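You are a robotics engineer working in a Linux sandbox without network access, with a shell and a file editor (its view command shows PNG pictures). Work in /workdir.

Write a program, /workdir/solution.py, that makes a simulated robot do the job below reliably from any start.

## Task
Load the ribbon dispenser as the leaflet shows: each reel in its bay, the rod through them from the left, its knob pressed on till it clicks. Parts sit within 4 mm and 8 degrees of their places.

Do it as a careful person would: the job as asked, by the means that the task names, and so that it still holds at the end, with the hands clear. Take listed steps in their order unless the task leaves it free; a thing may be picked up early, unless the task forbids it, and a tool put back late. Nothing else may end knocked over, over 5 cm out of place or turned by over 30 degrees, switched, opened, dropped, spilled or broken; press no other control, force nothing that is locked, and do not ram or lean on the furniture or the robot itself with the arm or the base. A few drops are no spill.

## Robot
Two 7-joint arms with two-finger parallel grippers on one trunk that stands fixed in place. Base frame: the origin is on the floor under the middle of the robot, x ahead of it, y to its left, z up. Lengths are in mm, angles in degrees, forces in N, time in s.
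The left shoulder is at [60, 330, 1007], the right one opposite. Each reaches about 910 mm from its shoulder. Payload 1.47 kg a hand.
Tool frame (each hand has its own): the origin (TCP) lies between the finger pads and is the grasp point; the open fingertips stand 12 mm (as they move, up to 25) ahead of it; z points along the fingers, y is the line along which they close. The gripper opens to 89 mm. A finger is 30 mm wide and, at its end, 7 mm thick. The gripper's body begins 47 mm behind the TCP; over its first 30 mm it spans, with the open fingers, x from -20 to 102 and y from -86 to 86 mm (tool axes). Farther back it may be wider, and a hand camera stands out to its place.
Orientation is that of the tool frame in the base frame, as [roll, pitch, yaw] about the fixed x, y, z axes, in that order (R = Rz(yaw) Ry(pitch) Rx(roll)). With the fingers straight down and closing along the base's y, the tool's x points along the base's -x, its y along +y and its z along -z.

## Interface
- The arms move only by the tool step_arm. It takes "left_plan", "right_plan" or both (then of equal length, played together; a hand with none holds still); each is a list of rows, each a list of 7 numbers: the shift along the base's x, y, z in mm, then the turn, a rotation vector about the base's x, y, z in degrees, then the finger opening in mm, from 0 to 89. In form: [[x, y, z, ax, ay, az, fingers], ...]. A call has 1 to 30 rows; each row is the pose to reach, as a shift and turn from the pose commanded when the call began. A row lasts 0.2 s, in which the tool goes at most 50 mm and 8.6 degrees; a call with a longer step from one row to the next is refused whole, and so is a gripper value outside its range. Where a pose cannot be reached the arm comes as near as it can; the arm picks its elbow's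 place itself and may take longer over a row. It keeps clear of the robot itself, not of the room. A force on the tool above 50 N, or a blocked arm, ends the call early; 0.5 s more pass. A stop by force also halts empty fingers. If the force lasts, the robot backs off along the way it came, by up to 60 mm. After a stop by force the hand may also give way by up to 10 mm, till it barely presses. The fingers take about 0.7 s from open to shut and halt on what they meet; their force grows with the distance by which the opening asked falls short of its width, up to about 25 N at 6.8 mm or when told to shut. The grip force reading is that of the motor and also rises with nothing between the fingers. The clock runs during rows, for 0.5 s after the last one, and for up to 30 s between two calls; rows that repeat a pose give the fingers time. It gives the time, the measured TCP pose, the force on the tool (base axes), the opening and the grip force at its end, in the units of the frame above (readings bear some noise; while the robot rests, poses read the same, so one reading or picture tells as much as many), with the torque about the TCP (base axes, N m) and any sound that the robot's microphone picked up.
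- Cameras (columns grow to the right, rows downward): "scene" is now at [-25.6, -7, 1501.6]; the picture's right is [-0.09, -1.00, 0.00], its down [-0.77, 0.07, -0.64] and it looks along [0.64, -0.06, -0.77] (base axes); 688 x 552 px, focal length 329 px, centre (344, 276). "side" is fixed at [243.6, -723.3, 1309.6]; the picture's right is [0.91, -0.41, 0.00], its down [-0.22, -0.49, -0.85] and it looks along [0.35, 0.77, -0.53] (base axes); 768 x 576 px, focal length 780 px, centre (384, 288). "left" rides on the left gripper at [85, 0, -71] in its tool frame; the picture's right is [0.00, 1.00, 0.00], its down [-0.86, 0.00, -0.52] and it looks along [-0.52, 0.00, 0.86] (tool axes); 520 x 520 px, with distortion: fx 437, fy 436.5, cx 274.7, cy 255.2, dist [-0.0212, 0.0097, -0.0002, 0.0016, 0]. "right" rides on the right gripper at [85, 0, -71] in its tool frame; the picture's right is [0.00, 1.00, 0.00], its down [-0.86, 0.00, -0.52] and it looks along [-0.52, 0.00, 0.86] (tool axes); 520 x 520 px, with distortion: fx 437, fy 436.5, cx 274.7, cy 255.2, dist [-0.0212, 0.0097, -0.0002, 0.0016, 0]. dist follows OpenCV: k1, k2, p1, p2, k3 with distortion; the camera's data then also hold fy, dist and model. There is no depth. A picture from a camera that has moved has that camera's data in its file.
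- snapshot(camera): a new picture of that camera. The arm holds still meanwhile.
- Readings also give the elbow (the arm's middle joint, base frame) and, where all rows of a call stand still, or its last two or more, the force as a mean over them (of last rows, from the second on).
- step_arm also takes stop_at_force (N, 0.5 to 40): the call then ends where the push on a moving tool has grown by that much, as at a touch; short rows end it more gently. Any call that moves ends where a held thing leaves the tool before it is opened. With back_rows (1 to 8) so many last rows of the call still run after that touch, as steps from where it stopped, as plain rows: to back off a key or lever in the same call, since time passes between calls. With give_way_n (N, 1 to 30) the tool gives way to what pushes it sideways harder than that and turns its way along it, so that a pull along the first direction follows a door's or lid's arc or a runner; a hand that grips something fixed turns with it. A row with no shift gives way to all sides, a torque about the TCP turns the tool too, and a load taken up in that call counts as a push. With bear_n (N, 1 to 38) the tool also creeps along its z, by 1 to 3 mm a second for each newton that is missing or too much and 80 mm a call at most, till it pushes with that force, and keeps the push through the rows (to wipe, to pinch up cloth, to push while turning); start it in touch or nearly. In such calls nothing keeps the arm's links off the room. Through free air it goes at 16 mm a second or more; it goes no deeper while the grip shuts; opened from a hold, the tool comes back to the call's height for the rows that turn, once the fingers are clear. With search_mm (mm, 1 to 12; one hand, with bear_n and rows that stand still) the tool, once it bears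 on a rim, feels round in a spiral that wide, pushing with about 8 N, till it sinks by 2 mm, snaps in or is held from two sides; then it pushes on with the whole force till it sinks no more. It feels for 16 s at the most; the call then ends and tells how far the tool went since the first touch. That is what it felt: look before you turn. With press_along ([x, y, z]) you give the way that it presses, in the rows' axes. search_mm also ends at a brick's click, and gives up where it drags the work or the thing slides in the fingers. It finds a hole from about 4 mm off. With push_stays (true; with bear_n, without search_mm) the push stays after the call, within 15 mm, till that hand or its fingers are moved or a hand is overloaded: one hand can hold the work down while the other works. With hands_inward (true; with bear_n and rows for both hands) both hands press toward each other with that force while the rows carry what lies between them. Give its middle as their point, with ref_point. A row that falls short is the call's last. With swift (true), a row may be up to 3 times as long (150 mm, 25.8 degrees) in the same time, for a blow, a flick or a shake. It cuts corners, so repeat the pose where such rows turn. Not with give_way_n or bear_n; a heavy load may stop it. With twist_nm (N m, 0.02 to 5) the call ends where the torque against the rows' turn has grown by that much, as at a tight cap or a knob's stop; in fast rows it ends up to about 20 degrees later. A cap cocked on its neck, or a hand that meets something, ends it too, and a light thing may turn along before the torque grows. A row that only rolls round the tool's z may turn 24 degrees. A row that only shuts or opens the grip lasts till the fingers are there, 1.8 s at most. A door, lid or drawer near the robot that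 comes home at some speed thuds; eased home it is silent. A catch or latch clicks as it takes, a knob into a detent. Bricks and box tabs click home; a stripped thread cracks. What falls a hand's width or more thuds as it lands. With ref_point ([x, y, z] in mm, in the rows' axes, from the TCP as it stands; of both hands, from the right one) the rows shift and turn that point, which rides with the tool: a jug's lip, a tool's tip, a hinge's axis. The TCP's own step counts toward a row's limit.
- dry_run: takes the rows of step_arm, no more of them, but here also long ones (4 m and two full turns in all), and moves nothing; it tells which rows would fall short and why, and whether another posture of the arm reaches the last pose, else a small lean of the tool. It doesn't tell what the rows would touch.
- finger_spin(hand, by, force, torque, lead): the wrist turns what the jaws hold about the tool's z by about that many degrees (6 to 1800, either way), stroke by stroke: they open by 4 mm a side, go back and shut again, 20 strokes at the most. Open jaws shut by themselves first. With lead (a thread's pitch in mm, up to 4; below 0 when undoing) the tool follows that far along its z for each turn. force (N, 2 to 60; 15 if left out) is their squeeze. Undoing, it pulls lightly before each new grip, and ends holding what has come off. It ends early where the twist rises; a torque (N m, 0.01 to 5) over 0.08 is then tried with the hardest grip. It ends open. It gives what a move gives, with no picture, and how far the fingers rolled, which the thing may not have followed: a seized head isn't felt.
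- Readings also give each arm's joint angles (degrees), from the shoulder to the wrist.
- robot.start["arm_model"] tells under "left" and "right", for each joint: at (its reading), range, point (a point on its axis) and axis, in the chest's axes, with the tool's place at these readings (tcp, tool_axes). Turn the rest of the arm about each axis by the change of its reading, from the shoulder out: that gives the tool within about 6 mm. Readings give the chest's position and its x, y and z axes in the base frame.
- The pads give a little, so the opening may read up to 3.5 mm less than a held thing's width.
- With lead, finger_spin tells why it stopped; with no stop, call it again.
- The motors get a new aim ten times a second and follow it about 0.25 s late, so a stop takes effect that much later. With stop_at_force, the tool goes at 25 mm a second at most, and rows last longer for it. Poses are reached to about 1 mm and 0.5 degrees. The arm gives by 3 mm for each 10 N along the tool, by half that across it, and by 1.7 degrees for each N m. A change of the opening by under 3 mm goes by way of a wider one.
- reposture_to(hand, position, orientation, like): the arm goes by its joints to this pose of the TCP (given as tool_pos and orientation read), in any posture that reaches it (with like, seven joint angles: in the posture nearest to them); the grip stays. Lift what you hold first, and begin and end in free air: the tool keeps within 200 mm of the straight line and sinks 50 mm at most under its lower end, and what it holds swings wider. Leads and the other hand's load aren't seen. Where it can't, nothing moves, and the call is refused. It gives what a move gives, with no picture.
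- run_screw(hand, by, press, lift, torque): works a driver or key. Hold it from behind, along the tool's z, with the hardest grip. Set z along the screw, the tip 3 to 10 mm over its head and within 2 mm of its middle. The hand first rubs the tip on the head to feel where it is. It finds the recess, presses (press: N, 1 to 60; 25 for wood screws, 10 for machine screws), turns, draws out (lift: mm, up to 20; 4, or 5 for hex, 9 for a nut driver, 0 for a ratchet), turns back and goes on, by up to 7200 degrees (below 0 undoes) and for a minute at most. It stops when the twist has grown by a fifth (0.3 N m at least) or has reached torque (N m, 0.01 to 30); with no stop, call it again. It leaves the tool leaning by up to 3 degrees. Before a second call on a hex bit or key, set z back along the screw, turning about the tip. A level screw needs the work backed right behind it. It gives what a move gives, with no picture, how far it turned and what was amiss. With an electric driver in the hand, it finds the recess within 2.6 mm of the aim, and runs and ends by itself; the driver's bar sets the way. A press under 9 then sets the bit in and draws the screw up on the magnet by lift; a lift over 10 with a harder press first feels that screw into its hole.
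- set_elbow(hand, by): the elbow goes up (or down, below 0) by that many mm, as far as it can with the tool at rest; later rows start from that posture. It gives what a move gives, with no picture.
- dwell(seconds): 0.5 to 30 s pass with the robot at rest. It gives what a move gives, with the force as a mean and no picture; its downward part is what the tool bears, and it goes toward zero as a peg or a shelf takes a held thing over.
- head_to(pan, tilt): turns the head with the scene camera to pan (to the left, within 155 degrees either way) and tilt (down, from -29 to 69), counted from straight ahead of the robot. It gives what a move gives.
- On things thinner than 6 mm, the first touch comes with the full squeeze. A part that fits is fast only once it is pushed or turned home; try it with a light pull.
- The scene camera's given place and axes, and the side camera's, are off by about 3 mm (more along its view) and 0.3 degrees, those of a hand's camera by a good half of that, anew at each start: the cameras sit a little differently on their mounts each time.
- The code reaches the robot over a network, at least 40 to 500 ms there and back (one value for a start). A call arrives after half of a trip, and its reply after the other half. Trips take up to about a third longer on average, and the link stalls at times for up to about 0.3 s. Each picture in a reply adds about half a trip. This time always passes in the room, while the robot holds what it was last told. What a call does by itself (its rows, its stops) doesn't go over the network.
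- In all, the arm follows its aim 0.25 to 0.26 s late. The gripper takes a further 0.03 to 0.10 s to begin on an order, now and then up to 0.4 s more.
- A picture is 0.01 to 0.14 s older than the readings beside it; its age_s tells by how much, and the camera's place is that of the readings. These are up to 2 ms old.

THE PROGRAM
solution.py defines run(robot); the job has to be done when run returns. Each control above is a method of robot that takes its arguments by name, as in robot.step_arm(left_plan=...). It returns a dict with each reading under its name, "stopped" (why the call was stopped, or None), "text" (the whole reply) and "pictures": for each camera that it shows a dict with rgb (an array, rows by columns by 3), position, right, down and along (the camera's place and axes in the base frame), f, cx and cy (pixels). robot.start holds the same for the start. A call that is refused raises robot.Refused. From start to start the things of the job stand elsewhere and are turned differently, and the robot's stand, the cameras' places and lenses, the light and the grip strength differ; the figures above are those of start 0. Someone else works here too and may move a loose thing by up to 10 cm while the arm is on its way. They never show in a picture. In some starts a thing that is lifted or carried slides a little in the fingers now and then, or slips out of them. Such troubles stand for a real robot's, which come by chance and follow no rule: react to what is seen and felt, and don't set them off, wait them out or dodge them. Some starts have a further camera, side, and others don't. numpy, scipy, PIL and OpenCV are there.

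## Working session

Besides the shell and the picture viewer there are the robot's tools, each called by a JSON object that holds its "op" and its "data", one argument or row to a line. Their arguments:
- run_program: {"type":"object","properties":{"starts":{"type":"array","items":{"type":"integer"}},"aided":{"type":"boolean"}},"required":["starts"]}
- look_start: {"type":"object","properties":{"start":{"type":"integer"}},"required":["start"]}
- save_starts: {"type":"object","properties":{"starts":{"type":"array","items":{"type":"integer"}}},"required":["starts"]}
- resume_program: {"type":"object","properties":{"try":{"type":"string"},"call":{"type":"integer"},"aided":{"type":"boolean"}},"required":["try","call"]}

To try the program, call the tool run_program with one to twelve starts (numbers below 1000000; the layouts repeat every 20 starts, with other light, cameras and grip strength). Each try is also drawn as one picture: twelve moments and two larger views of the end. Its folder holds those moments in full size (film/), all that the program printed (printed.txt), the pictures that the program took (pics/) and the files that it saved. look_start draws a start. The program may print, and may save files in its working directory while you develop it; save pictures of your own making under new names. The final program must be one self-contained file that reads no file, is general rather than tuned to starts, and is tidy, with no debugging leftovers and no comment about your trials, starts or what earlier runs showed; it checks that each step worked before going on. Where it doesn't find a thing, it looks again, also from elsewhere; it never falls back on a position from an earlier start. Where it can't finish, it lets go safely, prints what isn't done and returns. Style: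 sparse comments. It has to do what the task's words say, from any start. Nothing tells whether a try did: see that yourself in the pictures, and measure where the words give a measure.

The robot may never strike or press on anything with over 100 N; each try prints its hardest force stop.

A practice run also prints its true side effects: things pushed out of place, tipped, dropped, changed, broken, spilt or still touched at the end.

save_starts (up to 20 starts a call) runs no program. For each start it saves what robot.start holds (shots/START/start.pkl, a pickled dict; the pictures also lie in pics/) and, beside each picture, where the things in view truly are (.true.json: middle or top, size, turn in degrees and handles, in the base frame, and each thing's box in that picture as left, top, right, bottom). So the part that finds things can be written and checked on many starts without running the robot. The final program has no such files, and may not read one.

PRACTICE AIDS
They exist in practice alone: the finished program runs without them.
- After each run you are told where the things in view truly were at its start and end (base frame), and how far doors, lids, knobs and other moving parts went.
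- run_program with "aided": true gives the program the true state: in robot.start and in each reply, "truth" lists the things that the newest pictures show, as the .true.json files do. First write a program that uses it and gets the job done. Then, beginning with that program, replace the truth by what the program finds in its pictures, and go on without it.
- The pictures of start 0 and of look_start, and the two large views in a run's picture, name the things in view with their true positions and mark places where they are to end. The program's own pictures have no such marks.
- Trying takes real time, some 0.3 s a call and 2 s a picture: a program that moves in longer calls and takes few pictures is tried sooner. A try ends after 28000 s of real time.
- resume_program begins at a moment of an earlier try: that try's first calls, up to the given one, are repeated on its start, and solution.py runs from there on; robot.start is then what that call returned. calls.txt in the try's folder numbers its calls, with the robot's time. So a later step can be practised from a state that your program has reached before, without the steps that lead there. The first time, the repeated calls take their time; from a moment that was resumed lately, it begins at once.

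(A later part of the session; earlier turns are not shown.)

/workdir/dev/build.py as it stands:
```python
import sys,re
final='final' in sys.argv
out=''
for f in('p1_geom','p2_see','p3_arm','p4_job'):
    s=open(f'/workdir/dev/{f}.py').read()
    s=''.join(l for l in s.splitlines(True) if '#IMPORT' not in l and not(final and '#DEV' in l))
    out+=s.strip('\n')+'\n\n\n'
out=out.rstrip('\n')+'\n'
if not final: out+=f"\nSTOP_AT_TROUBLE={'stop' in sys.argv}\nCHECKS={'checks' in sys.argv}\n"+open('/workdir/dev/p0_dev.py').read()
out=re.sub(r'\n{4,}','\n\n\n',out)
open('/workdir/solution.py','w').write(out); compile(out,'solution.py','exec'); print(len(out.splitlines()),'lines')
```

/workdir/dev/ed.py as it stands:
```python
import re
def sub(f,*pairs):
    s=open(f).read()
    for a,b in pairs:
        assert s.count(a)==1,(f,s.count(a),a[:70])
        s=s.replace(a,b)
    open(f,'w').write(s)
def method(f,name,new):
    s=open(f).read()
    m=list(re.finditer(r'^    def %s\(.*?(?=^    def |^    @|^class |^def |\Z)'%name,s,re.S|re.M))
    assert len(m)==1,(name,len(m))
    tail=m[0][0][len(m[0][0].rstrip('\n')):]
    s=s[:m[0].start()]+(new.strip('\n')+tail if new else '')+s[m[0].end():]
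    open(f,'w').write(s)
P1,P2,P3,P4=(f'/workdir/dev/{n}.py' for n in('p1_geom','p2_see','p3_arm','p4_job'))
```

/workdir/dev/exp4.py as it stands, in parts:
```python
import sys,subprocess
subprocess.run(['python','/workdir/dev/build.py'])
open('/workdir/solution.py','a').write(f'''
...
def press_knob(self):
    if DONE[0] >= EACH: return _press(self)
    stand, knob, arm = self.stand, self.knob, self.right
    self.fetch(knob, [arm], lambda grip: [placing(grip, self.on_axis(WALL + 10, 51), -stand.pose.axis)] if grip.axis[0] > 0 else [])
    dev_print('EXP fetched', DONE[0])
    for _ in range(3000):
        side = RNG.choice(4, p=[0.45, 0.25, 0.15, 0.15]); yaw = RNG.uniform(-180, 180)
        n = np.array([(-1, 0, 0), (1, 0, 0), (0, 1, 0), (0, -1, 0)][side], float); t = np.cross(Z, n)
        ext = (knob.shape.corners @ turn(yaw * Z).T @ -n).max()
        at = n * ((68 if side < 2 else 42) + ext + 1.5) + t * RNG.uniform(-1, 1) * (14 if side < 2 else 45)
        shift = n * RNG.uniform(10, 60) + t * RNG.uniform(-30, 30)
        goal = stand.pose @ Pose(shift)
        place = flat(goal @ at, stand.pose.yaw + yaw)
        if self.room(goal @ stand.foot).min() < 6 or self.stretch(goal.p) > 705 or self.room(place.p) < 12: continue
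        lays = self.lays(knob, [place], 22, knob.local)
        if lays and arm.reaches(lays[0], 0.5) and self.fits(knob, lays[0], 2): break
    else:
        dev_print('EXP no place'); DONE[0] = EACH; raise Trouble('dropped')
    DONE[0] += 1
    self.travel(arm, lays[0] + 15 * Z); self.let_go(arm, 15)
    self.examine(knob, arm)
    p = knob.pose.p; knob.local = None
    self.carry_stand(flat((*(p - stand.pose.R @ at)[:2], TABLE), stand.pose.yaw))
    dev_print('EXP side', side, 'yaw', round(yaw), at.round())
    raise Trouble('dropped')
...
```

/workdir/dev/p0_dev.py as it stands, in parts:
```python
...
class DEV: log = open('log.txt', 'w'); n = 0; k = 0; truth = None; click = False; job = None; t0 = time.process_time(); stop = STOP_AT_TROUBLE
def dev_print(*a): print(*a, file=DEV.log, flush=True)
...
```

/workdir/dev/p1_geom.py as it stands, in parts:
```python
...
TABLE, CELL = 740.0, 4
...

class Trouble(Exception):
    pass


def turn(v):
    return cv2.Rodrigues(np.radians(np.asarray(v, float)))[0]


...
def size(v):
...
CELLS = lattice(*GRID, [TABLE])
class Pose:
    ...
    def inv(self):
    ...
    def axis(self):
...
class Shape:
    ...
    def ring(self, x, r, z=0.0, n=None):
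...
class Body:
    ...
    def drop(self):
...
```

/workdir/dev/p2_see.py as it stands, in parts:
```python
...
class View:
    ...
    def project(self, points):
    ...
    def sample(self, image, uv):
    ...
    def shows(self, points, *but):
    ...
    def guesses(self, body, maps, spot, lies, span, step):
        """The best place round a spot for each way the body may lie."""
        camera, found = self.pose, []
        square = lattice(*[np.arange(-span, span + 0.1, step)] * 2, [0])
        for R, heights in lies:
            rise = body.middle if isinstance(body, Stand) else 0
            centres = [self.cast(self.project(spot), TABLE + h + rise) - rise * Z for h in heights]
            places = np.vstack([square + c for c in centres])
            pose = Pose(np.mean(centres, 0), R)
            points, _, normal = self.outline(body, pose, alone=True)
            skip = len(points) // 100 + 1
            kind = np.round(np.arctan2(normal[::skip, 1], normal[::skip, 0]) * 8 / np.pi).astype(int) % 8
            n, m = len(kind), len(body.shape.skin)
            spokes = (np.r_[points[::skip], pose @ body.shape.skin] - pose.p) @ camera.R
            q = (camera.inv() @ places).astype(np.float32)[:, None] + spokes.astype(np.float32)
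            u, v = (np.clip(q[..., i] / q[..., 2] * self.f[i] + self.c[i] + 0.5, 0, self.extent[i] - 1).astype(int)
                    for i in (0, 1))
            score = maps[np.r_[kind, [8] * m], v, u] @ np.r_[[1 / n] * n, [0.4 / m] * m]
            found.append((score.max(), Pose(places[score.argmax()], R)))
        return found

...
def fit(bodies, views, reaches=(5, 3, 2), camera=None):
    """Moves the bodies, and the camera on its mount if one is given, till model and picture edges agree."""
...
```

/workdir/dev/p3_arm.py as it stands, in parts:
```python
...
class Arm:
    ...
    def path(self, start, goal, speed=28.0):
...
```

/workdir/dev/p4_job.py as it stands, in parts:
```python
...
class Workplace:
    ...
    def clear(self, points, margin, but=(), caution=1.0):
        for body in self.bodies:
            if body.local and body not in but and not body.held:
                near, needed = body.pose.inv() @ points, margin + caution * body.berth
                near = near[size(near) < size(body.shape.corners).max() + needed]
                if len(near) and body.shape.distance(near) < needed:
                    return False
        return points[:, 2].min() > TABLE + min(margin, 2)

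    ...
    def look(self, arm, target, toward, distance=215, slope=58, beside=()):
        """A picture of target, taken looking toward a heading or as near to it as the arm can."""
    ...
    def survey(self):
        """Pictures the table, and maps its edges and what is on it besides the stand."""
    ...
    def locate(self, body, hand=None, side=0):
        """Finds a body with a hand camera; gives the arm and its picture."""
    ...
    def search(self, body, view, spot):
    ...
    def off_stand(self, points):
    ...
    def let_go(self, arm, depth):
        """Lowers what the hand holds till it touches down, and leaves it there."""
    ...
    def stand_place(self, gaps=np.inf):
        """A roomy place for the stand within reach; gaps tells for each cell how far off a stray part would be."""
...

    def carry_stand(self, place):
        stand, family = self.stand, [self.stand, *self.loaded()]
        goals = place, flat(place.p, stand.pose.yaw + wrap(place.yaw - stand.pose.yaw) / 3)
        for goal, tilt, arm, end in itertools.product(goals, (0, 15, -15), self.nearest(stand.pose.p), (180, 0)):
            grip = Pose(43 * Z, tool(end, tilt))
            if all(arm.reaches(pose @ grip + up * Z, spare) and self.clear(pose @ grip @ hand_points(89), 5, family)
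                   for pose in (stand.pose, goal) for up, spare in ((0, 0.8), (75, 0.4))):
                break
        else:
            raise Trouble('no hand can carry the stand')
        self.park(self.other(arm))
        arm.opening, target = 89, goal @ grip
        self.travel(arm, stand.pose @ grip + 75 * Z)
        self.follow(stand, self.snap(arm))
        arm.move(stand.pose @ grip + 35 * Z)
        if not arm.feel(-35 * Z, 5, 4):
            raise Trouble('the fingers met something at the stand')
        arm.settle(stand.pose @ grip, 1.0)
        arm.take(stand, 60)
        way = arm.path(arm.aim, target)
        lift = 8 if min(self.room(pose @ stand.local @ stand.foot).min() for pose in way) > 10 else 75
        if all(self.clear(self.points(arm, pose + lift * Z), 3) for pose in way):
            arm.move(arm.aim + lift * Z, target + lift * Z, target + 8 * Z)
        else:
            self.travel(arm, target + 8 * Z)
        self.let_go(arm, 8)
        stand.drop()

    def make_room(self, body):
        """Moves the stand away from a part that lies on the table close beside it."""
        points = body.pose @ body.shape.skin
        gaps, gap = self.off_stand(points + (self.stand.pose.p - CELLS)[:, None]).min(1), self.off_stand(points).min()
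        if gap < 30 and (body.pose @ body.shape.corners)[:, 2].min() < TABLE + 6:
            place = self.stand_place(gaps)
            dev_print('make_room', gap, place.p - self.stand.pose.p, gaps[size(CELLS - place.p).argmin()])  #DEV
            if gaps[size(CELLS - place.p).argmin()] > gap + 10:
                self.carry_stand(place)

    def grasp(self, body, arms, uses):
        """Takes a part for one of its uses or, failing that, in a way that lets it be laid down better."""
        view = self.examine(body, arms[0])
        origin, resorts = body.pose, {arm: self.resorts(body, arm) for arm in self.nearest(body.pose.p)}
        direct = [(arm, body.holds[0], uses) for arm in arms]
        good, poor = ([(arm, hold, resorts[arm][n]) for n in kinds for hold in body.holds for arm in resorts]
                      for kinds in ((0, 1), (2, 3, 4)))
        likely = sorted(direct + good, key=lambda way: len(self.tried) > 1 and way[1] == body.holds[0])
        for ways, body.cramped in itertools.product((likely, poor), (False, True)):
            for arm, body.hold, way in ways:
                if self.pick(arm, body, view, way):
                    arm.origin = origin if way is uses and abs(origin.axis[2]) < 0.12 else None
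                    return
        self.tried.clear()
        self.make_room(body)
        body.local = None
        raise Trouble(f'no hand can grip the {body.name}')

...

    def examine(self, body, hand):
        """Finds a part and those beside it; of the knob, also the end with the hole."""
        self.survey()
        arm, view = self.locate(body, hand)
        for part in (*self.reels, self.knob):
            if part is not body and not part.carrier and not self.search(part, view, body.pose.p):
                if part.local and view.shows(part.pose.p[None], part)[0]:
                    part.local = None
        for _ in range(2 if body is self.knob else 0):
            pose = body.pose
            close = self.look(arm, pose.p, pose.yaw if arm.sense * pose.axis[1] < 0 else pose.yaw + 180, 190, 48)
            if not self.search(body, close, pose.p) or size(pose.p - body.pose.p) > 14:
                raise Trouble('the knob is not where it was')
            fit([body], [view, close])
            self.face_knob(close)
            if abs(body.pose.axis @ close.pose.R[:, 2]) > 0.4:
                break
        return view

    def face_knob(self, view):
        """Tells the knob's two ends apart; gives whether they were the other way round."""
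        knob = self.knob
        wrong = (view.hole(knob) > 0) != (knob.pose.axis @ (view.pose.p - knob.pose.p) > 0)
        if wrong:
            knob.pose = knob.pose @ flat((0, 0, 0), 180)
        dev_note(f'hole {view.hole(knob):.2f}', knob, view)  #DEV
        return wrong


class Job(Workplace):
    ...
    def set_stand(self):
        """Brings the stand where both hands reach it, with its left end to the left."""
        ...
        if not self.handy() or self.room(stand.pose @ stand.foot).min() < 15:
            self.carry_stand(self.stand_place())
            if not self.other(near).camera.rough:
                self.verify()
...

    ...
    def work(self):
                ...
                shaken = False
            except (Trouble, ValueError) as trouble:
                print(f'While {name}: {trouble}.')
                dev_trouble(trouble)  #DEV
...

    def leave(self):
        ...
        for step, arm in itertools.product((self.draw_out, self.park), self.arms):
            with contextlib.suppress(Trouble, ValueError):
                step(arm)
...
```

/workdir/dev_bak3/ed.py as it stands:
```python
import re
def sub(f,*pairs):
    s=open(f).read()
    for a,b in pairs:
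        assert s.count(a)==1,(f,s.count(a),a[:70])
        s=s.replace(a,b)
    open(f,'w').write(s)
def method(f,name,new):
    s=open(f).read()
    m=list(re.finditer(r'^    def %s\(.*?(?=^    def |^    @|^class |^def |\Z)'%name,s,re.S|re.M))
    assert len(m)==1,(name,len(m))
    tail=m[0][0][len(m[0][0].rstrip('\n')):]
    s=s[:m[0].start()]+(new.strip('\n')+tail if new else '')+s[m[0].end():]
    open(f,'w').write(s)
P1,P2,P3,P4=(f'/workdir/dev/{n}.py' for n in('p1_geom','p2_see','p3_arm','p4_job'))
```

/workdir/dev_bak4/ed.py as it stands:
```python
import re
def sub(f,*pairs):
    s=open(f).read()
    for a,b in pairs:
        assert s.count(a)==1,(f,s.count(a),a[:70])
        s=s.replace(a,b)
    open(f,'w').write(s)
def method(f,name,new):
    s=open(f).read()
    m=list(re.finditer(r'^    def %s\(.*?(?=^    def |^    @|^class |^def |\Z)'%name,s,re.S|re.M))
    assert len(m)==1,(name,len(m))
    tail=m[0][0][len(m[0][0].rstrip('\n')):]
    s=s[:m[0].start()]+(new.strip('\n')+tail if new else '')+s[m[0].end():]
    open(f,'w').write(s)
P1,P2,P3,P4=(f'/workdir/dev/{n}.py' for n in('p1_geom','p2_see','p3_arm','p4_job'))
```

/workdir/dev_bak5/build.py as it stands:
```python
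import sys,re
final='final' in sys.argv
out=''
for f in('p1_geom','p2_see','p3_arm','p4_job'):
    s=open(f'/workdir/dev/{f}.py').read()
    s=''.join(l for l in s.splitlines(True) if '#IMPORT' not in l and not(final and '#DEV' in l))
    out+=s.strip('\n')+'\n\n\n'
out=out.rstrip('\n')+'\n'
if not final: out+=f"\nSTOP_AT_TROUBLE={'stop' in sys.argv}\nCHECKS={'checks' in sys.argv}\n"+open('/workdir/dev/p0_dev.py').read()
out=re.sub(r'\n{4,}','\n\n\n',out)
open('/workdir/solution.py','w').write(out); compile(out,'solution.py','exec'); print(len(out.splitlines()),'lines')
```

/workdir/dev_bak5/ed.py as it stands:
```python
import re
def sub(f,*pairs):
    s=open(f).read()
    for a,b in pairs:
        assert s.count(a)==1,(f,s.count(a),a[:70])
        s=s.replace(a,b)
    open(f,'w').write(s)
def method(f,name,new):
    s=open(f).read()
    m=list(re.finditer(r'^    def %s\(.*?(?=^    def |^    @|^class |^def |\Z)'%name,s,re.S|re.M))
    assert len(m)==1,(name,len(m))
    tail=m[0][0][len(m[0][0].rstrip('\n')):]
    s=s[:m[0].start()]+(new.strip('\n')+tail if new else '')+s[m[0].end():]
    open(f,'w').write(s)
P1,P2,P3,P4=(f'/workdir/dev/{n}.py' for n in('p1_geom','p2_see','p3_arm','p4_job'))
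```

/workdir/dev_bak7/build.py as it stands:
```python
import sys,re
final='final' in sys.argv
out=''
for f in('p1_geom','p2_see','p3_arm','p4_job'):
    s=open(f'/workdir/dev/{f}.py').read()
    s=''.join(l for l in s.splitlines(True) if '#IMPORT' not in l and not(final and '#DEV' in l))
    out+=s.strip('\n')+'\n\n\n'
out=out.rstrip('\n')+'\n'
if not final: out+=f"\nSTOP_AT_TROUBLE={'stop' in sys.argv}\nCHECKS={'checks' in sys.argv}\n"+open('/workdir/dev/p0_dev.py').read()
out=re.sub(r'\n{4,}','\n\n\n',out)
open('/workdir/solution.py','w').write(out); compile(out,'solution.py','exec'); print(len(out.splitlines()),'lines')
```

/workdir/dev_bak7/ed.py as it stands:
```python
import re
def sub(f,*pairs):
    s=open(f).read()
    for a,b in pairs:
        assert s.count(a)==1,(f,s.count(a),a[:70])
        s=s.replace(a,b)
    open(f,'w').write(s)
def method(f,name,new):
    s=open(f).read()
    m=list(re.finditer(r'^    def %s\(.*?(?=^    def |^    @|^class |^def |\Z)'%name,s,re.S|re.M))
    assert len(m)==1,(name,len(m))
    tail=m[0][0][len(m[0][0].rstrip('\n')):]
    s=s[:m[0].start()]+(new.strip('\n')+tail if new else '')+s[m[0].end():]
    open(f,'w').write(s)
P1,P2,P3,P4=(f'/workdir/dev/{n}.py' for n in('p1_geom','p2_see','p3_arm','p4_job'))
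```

```bash
cd /workdir/dev; cat > /tmp/e.py <<'E'
import sys; sys.path.insert(0,'/workdir/dev')
from ed import *
sub(P1,('''class Trouble(Exception):
    pass
''','''class Trouble(Exception):
    pass


# A useless picture can also upset the arithmetic on it.
FAULTS = Trouble, ValueError, ArithmeticError, LookupError, cv2.error
'''))
sub(P2,('''            score = maps[np.r_[kind, [8] * m], v, u] @ np.r_[[1 / n] * n, [0.4 / m] * m]
''','''            score = maps[np.r_[kind, [8] * m], v, u] @ np.r_[np.ones(n) / max(n, 1), np.full(m, 0.4 / m)]
'''))
method(P2,'hole','''
    def face(self, knob, radius):
        """A ring on the end of the knob that is toward the camera."""
        return knob.pose @ knob.shape.ring(12 * np.sign((knob.pose.inv() @ self.pose.p)[0]), radius)[0]

    def hole(self, knob):
        """Above 0 if that end is the one with the hole."""
        inner, outer = (self.sample(self.bright, self.project(self.face(knob, r))) for r in (2.5, 6.6))
        return np.median(outer) - np.median(inner) - 0.15
''')
method(P4,'examine','''
    def examine(self, body, hand):
        """Finds a part and those beside it."""
        self.survey()
        arm, view = self.locate(body, hand)
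        for part in (*self.reels, self.knob):
            if part is not body and not part.carrier and not self.search(part, view, body.pose.p):
                if part.local and view.shows(part.pose.p[None], part)[0]:
                    part.local = None
        self.make_room(body, 5)
        if body is self.knob:
            self.sight_knob(arm, view)
        return view

    def sight_knob(self, arm, view):
        """Looks at the knob's ends in turn, till one shows well enough to tell which it is."""
        knob = self.knob
        for flip in (0, 180, 0):
            pose = knob.pose
            close = self.look(arm, pose.p, pose.yaw + flip + 180 * (arm.sense * pose.axis[1] >= 0), 190, 48)
            if self.search(knob, close, pose.p):
                if size(pose.p - knob.pose.p) > 14:
                    raise Trouble('the knob is not where it was')
                fit([knob], [view, close])
                self.face_knob(close)
                if abs(knob.pose.axis @ close.pose.R[:, 2]) > 0.4 and close.shows(close.face(knob, 4), knob).all():
                    return
''')
method(P4,'make_room','''
    def make_room(self, body, needed):
        """Moves the stand away from a part that lies on the table too close beside it."""
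        points = body.pose @ body.shape.skin
        gap = self.off_stand(points).min()
        if gap < needed and (body.pose @ body.shape.corners)[:, 2].min() < TABLE + 7:
            gaps = self.off_stand(points + (self.stand.pose.p - CELLS)[:, None]).min(1)
            place = self.stand_place(gaps)
            dev_print('make_room', gap, place.p - self.stand.pose.p, gaps[size(CELLS - place.p).argmin()])  #DEV
            if gaps[size(CELLS - place.p).argmin()] > gap + 10 and self.carry_stand(place):
                raise Trouble(f'the {body.name} lay too close to the stand')
''')
sub(P4,
('        self.make_room(body)\n','        self.make_room(body, 45)\n'),
('''    def carry_stand(self, place):
''','''    def carry_stand(self, place):
        """Brings the stand to a place; tells whether there was a grip for that."""
'''),
('''            raise Trouble('no hand can carry the stand')
        self.park''','''            return False
        self.park'''),
('''        self.let_go(arm, 8)
        stand.drop()
''','''        self.let_go(arm, 8)
        stand.drop()
        return True
'''),
('''            self.carry_stand(self.stand_place())
''','''            if not self.carry_stand(self.stand_place()):
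                raise Trouble('no hand can carry the stand')
'''),
('''            except (Trouble, ValueError) as trouble:
                print(f'While''','''            except FAULTS as trouble:
                print(f'While'''),
('contextlib.suppress(Trouble, ValueError)','contextlib.suppress(*FAULTS)'),
('''    except (Trouble, ValueError) as trouble:
        undone''','''    except FAULTS as trouble:
        undone'''),
)
E
python /tmp/e.py; cd ..; sed -i 's/    self.carry_stand(flat/    assert self.carry_stand(flat/' dev/exp4.py; python dev/exp4.py 3
```

```text
1691 lines
```

{"op": "run_program", "data": {
  "starts": [5,12,18,3],
  "aided": true
}}

```text
start 5: the program ran to its end; ended at 1191 s after 552 calls; force stops 0; side effects: none; picture: runs/037_start5/film.png
truly, at the start (base frame, mm): ribbon dispenser stand middle [628.0, -166.0, 774.0], turned -122.0 degrees; satin ribbon reel middle [652.0, -305.0, 777.0], turned -180.0 degrees; satin ribbon reel middle [583.0, -305.0, 777.0], turned -180.0 degrees; satin ribbon reel middle [709.0, -305.0, 777.0], turned -180.0 degrees; dispenser rod middle [593.0, 96.0, 766.0], turned -46.0 degrees; rod knob middle [655.0, 63.0, 764.0], turned 99.0 degrees; rod rest middle [621.0, 98.0, 753.0], turned -78.0 degrees; letter peg middle [470.0, 430.0, 767.0], turned -90.0 degrees; letter peg middle [525.0, 430.0, 767.0], turned -90.0 degrees; letter rack middle [525.0, 430.0, 750.0], turned -90.0 degrees; letter peg middle [580.0, 430.0, 767.0], turned -90.0 degrees
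truly, at the end (base frame, mm): ribbon dispenser stand middle [578.0, -82.0, 774.0], turned -90.0 degrees; satin ribbon reel middle [578.0, -48.0, 789.0], turned -180.0 degrees; satin ribbon reel middle [578.0, -78.0, 789.0], turned -180.0 degrees; satin ribbon reel middle [578.0, -113.0, 789.0], turned -180.0 degrees; dispenser rod middle [578.0, -79.0, 791.0], turned -180.0 degrees; rod knob middle [578.0, -150.0, 791.0], turned 0.0 degrees; letter peg middle [470.0, 430.0, 767.0], turned -90.0 degrees; letter peg middle [525.0, 430.0, 767.0], turned -90.0 degrees; letter rack middle [525.0, 430.0, 750.0], turned -90.0 degrees; letter peg middle [580.0, 430.0, 767.0], turned -90.0 degrees; peg holder middle [525.0, 615.0, 758.0], turned -90.0 degrees; stamp handle middle [625.0, 615.0, 790.0], turned -90.0 degrees; spool cradle middle [640.0, -306.0, 752.0], turned 0.0 degrees; handle rest middle [625.0, 615.0, 749.0], turned -90.0 degrees
pressing the knob on dropped
pressing the knob on the knob lay too close to the stand
pressing the knob on dropped
pressing the knob on the knob lay too close to the stand
pressing the knob on dropped
pressing the knob on the knob lay too close to the stand
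left []

start 12: the program ran to its end; ended at 1280 s after 618 calls; force stops 0; side effects: none; picture: runs/037_start12/film.png
truly, at the start (base frame, mm): ribbon dispenser stand middle [585.0, -148.0, 774.0], turned -56.0 degrees; satin ribbon reel middle [643.0, -370.0, 777.0], turned 156.0 degrees; satin ribbon reel middle [580.0, -342.0, 777.0], turned 156.0 degrees; satin ribbon reel middle [696.0, -393.0, 777.0], turned 156.0 degrees; dispenser rod middle [634.0, 132.0, 766.0], turned -44.0 degrees; rod knob middle [697.0, 101.0, 764.0], turned 101.0 degrees; spool cradle middle [632.0, -365.0, 752.0], turned -24.0 degrees; leaflet middle [845.0, -159.0, 873.0], turned -90.0 degrees; letter peg middle [470.0, 380.0, 767.0], turned -90.0 degrees; letter peg middle [525.0, 380.0, 767.0], turned -90.0 degrees; rod rest middle [662.0, 135.0, 753.0], turned -76.0 degrees
truly, at the end (base frame, mm): ribbon dispenser stand middle [583.0, -103.0, 774.0], turned -90.0 degrees; satin ribbon reel middle [583.0, -70.0, 789.0], turned 0.0 degrees; satin ribbon reel middle [583.0, -100.0, 789.0], turned 0.0 degrees; satin ribbon reel middle [583.0, -135.0, 789.0], turned 0.0 degrees; dispenser rod middle [583.0, -100.0, 791.0], turned 0.0 degrees; rod knob middle [583.0, -172.0, 791.0], turned 0.0 degrees; letter peg middle [470.0, 380.0, 767.0], turned -90.0 degrees; letter peg middle [525.0, 380.0, 767.0], turned -90.0 degrees; letter rack middle [525.0, 380.0, 750.0], turned -90.0 degrees; peg holder middle [525.0, 565.0, 758.0], turned -90.0 degrees; letter peg middle [580.0, 380.0, 767.0], turned -90.0 degrees; stamp handle middle [625.0, 565.0, 790.0], turned -90.0 degrees; spool cradle middle [633.0, -364.0, 752.0], turned -24.0 degrees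; handle rest middle [625.0, 565.0, 749.0], turned -90.0 degrees; letter peg middle [470.0, 750.0, 767.0], turned -90.0 degrees; letter peg middle [525.0, 750.0, 767.0], turned -90.0 degrees
pressing the knob on dropped
pressing the knob on dropped
pressing the knob on the knob lay too close to the stand
pressing the knob on dropped
pressing the knob on the knob lay too close to the stand
left []

start 18: the program ran to its end; ended at 1574 s after 737 calls; force stops 0; side effects: none; picture: runs/037_start18/film.png
truly, at the start (base frame, mm): ribbon dispenser stand middle [671.0, 1.0, 774.0], turned -18.0 degrees; satin ribbon reel middle [694.0, -227.0, 777.0], turned -156.0 degrees; satin ribbon reel middle [630.0, -254.0, 777.0], turned -156.0 degrees; satin ribbon reel middle [746.0, -204.0, 777.0], turned -156.0 degrees; dispenser rod middle [605.0, 190.0, 766.0], turned -62.0 degrees; rod knob middle [655.0, 141.0, 764.0], turned 83.0 degrees; rod rest middle [633.0, 184.0, 753.0], turned -95.0 degrees
truly, at the end (base frame, mm): ribbon dispenser stand middle [616.0, -5.0, 774.0], turned -90.0 degrees; satin ribbon reel middle [615.0, 29.0, 789.0], turned 0.0 degrees; satin ribbon reel middle [615.0, -2.0, 789.0], turned -180.0 degrees; satin ribbon reel middle [616.0, -36.0, 789.0], turned -180.0 degrees; dispenser rod middle [616.0, -2.0, 791.0], turned -180.0 degrees; rod knob middle [616.0, -73.0, 791.0], turned -180.0 degrees; letter peg middle [520.0, 480.0, 767.0], turned -90.0 degrees; letter peg middle [575.0, 480.0, 767.0], turned -90.0 degrees; letter rack middle [575.0, 480.0, 750.0], turned -90.0 degrees; letter peg middle [630.0, 480.0, 767.0], turned -90.0 degrees; peg holder middle [575.0, 665.0, 758.0], turned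 -90.0 degrees
loading the red reel the red reel slipped out of the fingers
loading the red reel the right arm was stopped on its way
loading the red reel the red reel slipped out of the fingers
loading the red reel the red reel is not where it was
pressing the knob on dropped
pressing the knob on the knob lay too close to the stand
pressing the knob on dropped
pressing the knob on the knob lay too close to the stand
pressing the knob on dropped
pressing the knob on the knob lay too close to the stand
left []

start 3: the program ran to its end; ended at 1325 s after 609 calls; force stops 0; side effects: none; picture: runs/037_start3/film.png
truly, at the start (base frame, mm): ribbon dispenser stand middle [702.0, 37.0, 774.0], turned 73.0 degrees; satin ribbon reel middle [679.0, -148.0, 777.0], turned -180.0 degrees; satin ribbon reel middle [610.0, -148.0, 777.0], turned -180.0 degrees; satin ribbon reel middle [736.0, -148.0, 777.0], turned -180.0 degrees; dispenser rod middle [667.0, 273.0, 766.0], turned -35.0 degrees; rod knob middle [734.0, 252.0, 764.0], turned 110.0 degrees; letter peg middle [520.0, 530.0, 767.0], turned -90.0 degrees; letter peg middle [575.0, 530.0, 767.0], turned -90.0 degrees; peg holder middle [575.0, 715.0, 758.0], turned -90.0 degrees; letter rack middle [575.0, 530.0, 750.0], turned -90.0 degrees; spool cradle middle [667.0, -148.0, 752.0], turned 0.0 degrees; letter peg middle [630.0, 530.0, 767.0], turned -90.0 degrees; letter peg middle [520.0, 900.0, 767.0], turned -90.0 degrees; stamp handle middle [675.0, 715.0, 790.0], turned -90.0 degrees; letter peg middle [575.0, 900.0, 767.0], turned -90.0 degrees; handle rest middle [675.0, 715.0, 749.0], turned -90.0 degrees
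truly, at the end (base frame, mm): ribbon dispenser stand middle [627.0, -21.0, 774.0], turned -90.0 degrees; satin ribbon reel middle [627.0, 13.0, 789.0], turned 180.0 degrees; satin ribbon reel middle [627.0, -18.0, 789.0], turned -180.0 degrees; satin ribbon reel middle [626.0, -52.0, 789.0], turned -180.0 degrees; dispenser rod middle [626.0, -18.0, 791.0], turned 180.0 degrees; rod knob middle [626.0, -89.0, 791.0], turned 0.0 degrees; letter peg middle [520.0, 530.0, 767.0], turned -90.0 degrees; letter peg middle [575.0, 530.0, 767.0], turned -90.0 degrees; letter rack middle [575.0, 530.0, 750.0], turned -90.0 degrees; letter peg middle [630.0, 530.0, 767.0], turned -90.0 degrees
pressing the knob on dropped
pressing the knob on dropped
pressing the knob on the knob lay too close to the stand
pressing the knob on dropped
left []
```

```bash
cd /workdir; grep -n -B14 -A3 'TROUBLE the right arm was stopped\|TROUBLE the red reel is not' runs/037_start18/log.txt | cut -c1-260; grep -h make_room runs/037*/log.txt; grep -h 'END rod\|END knob' runs/037*/log.txt
```

```text
103-weight [-0.08  0.13 -0.2 ]
104-  94 245.1 right n5 [-0.3  0.6 64.1  0.   0.  -0.1  0. ]  -> [597.9, -114.6, 844.2] F [0.03, -0.09, -0.29] gap 52.8 J [  18  121 -144]  
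105-  96 None snapshot right {'taken': ''} cpu 64
106-track red reel [ 600.15 -112.1   825.18] yaw 42.06 pitch -84.75 match [0.69] ('local', array([-12.13,  -0.27,  14.79]), array([-40.05,   0.17,  40.97])) ([601.0, -112.0, 824.0], 29.0, 177)
107-  97 253.8 right n30 [  -6.9 -139.     4.6   16.3   48.9 -111.6    0. ]  -> [590.3, -252.1, 848.6] F [0.3, 0.0, -0.2] gap 52.8 J [ 18  60 -80]  
108-  98 259.3 right n25 [ -4.8 -96.8   2.8  28.7 -15.8 -80.2   0. ]  -> [585.4, -349.1, 850.7] F [0.26, -0.04, -0.27] gap 52.8 J [44 99 -6]  
109-  99 262.3 right n12 [  0.2  -0.2 -58.3   0.    0.    0.    0. ] 6 -> [584.9, -349.1, 792.5] F [0.0, -0.8, -0.8] gap 52.8 J [ 39 102  -3]  
110-  100 264.1 right n6 [  0.   0. -11.   0.   0.   0.   0.] 3.0 -> [585.2, -349.1, 781.6] F [0.7, 0.1, -0.5] gap 52.8 J [ 38 102  -2]  
111-  101 266.8 right n16 [ 0.  0. -9.  0.  0.  0.  0.] 1.8 -> [585.3, -349.1, 777.3] F [0.6, 0.8, -0.4] gap 52.8 J [ 37 102  -2] stopped in row 10 (right hand): the force on the tool changed by as much as was asked; the commanded pose now lies on the row's li
112-  103 269.0 right n3 [0.  0.1 0.  0.  0.  0.  0. ]  -> [585.3, -349.0, 777.3] F [-0.13, 0.05, 0.16] gap 52.8 J [ 37 102  -2]  
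113-  104 270.4 right n3 [ 0.  0.  0.  0.  0.  0. 72.]  -> [585.3, -349.0, 777.3] F [0.0, -0.1, -0.2] gap 71.9 J [ 37 103  -2]  
114-  105 272.0 right n5 [ 0.   0.  80.6  0.   0.  -0.  72. ]  -> [586.2, -348.6, 859.1] F [-0.39, 0.4, 0.4] gap 71.9 J [46 98 -6]  
115-  106 278.7 right n30 [-162.3  -55.9  118.1  -22.6   -3.7  156.9   72. ]  -> [422.8, -404.8, 976.1] F [0.4, -0.3, -0.2] gap 71.9 J [  90  101 -147]  
116-  107 280.9 right n20 [-73.4 -25.3  53.4   4.4  -6.5  71.5  72. ]  -> [382.5, -417.7, 1005.2] F [-0.7, 0.7, -0.1] gap 71.9 J [ 110  114 -175]  
117:TROUBLE the right arm was stopped on its way
118-  108 282.1 left n3 [ 0.2 -0.9  0.1  0.   0.   0.  80. ]  -> [350.0, 427.5, 1030.1] F [0.27, 0.01, -0.08] gap 79.6 J [ 13 137 -97]  
119-  109 283.2 right n3 [-1.1 -0.1 -0.2  0.1 -0.1  0.  72. ]  -> [381.5, -417.8, 1005.0] F [0.26, 0.11, -0.08] gap 71.9 J [ 110  114 -175]  
120-  110 284.0 right n4 [-31.4 -12.2  25.    0.    0.   -0.   72. ]  -> [372.2, -420.2, 1010.2] F [0.2, -0.4, 0.7] gap 71.9 J [ 112  115 -175]  
--
187-track stand [620.91  -0.54 740.  ] yaw -90.31 pitch -0.00 match [0.49]  ([621.0, -1.0, 774.0], -90.0, 0)
188-  174 453.6 right n22 [-249.  -456.6  138.7    0.8    0.1  -59.9   89. ]  -> [349.9, -429.4, 1030.4] F [0.36, 0.0, -0.21] gap 88.9 J [ -1 137 -88]  
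189-  176 None snapshot scene {'taken': ''} cpu 95
190-  177 460.6 right n23 [ 248.8  492.3 -129.1   -0.9   -0.3   60.    89. ]  -> [599.1, 62.5, 901.1] F [0.11, 0.3, -0.01] gap 88.9 J [ 25  64 -84]  
191-  179 None snapshot right {'taken': ''} cpu 96
192-track red reel [617.05  34.12 796.36] yaw -90.48 pitch 10.31 match [0.34]  ([612.0, 33.0, 807.0], -166.0, 67)
193-search red reel [612.78  21.29 789.98] yaw 87.98 pitch -28.12 match [0.46]  ([612.0, 33.0, 807.0], -166.0, 67)
194-track pink reel [ 630.37 -253.35  777.57] yaw 23.34 pitch -0.48 match [0.]  ([630.0, -254.0, 777.0], 108.0, 90)
195-track purple reel [ 744.7  -199.48  779.09] yaw 28.92 pitch -0.47 match [0.47]  ([746.0, -204.0, 777.0], 114.0, 90)
196-search knob [656.37 141.39 762.11] yaw 86.08 pitch -0.10 match [0.58]  ([655.0, 141.0, 764.0], 83.0, 90)
197-  180 474.9 right n30 [ -50.8  -12.7  -30.7   14.9   -8.7 -139.8   76. ]  -> [547.7, 49.3, 869.6] F [-0.4, 0.3, 1.6] gap 76.1 J [-2 97 59]  
198-  181 480.8 right n24 [ 65.3  -7.3 -17.7  -6.5  -5.2 -81.1  76. ]  -> [612.0, 40.5, 851.2] F [0.05, -0.19, 0.2] gap 76.1 J [ -7  23 130]  
199-  183 None snapshot right {'taken': ''} cpu 102
200-track red reel [612.34  20.2  785.83] yaw 85.46 pitch -37.84 match [0.11]  ([612.0, 33.0, 807.0], -166.0, 67)
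201:TROUBLE the red reel is not where it was
202-  184 483.4 left n3 [-0.1 -0.9  0.3  0.   0.   0.  80. ]  -> [350.1, 425.5, 1030.4] F [0.12, 0.0, 0.3] gap 79.6 J [ 13 137 -96]  
203-  185 484.9 right n3 [-0.8 -0.9 -0.7  0.1 -0.1 -0.1 76. ]  -> [611.1, 40.7, 850.6] F [-0.13, 0.0, -0.15] gap 76.1 J [ -7  23 130]  
204-  186 486.3 right n3 [ 0.   0.   5.1  0.   0.  -0.  76. ]  -> [611.1, 40.6, 856.7] F [0.06, -0.07, 0.09] gap 76.1 J [ -7  23 130]  
make_room 0.0 [-38.02 -56.3    0.  ] 48.13972655073346
make_room 0.0 [ -1.81 -58.74   0.  ] 49.79977774027026
make_room 0.0 [-40.72  43.43   0.  ] 37.2335789014442
make_room 4.928129111607859 [-39.67 -16.99   0.  ] 44.8887984380101
make_room 0.0 [-26.93  44.61   0.  ] 40.67225118982333
make_room 0.0 [-19.59 -33.29   0.  ] 27.030073196221934
make_room 0.0 [-10.44  49.9    0.  ] 42.11000271103754
make_room 2.835355992288214 [-46.07  -8.83   0.  ] 48.853591051616945
make_room 0.0 [-3.36 50.16  0.  ] 45.718015785959636
END rod [-66.98   0.34  51.68]
END knob [69.78  0.73 50.33]
END rod [-66.82   0.24  50.79]
END knob [70.31  0.66 49.79]
END rod [-66.54  -0.07  51.35]
END knob [68.48 -0.03 51.72]
END rod [-66.31   0.25  50.84]
END knob [69.64  0.55 50.23]
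```

```bash
cd /workdir; mkdir -p dev_bak8; cp dev/*.py dev_bak8/; python dev/chaos2.py "{'knob': (3, 0.22, 0.12), 'rod': (1, 0.15, 0.04), 'red': (1, 0.1, 0.05), 'pink': (1, 0.1, 0.05), 'purple': (1, 0.12, 0.05)}"
```

```text
1691 lines
```

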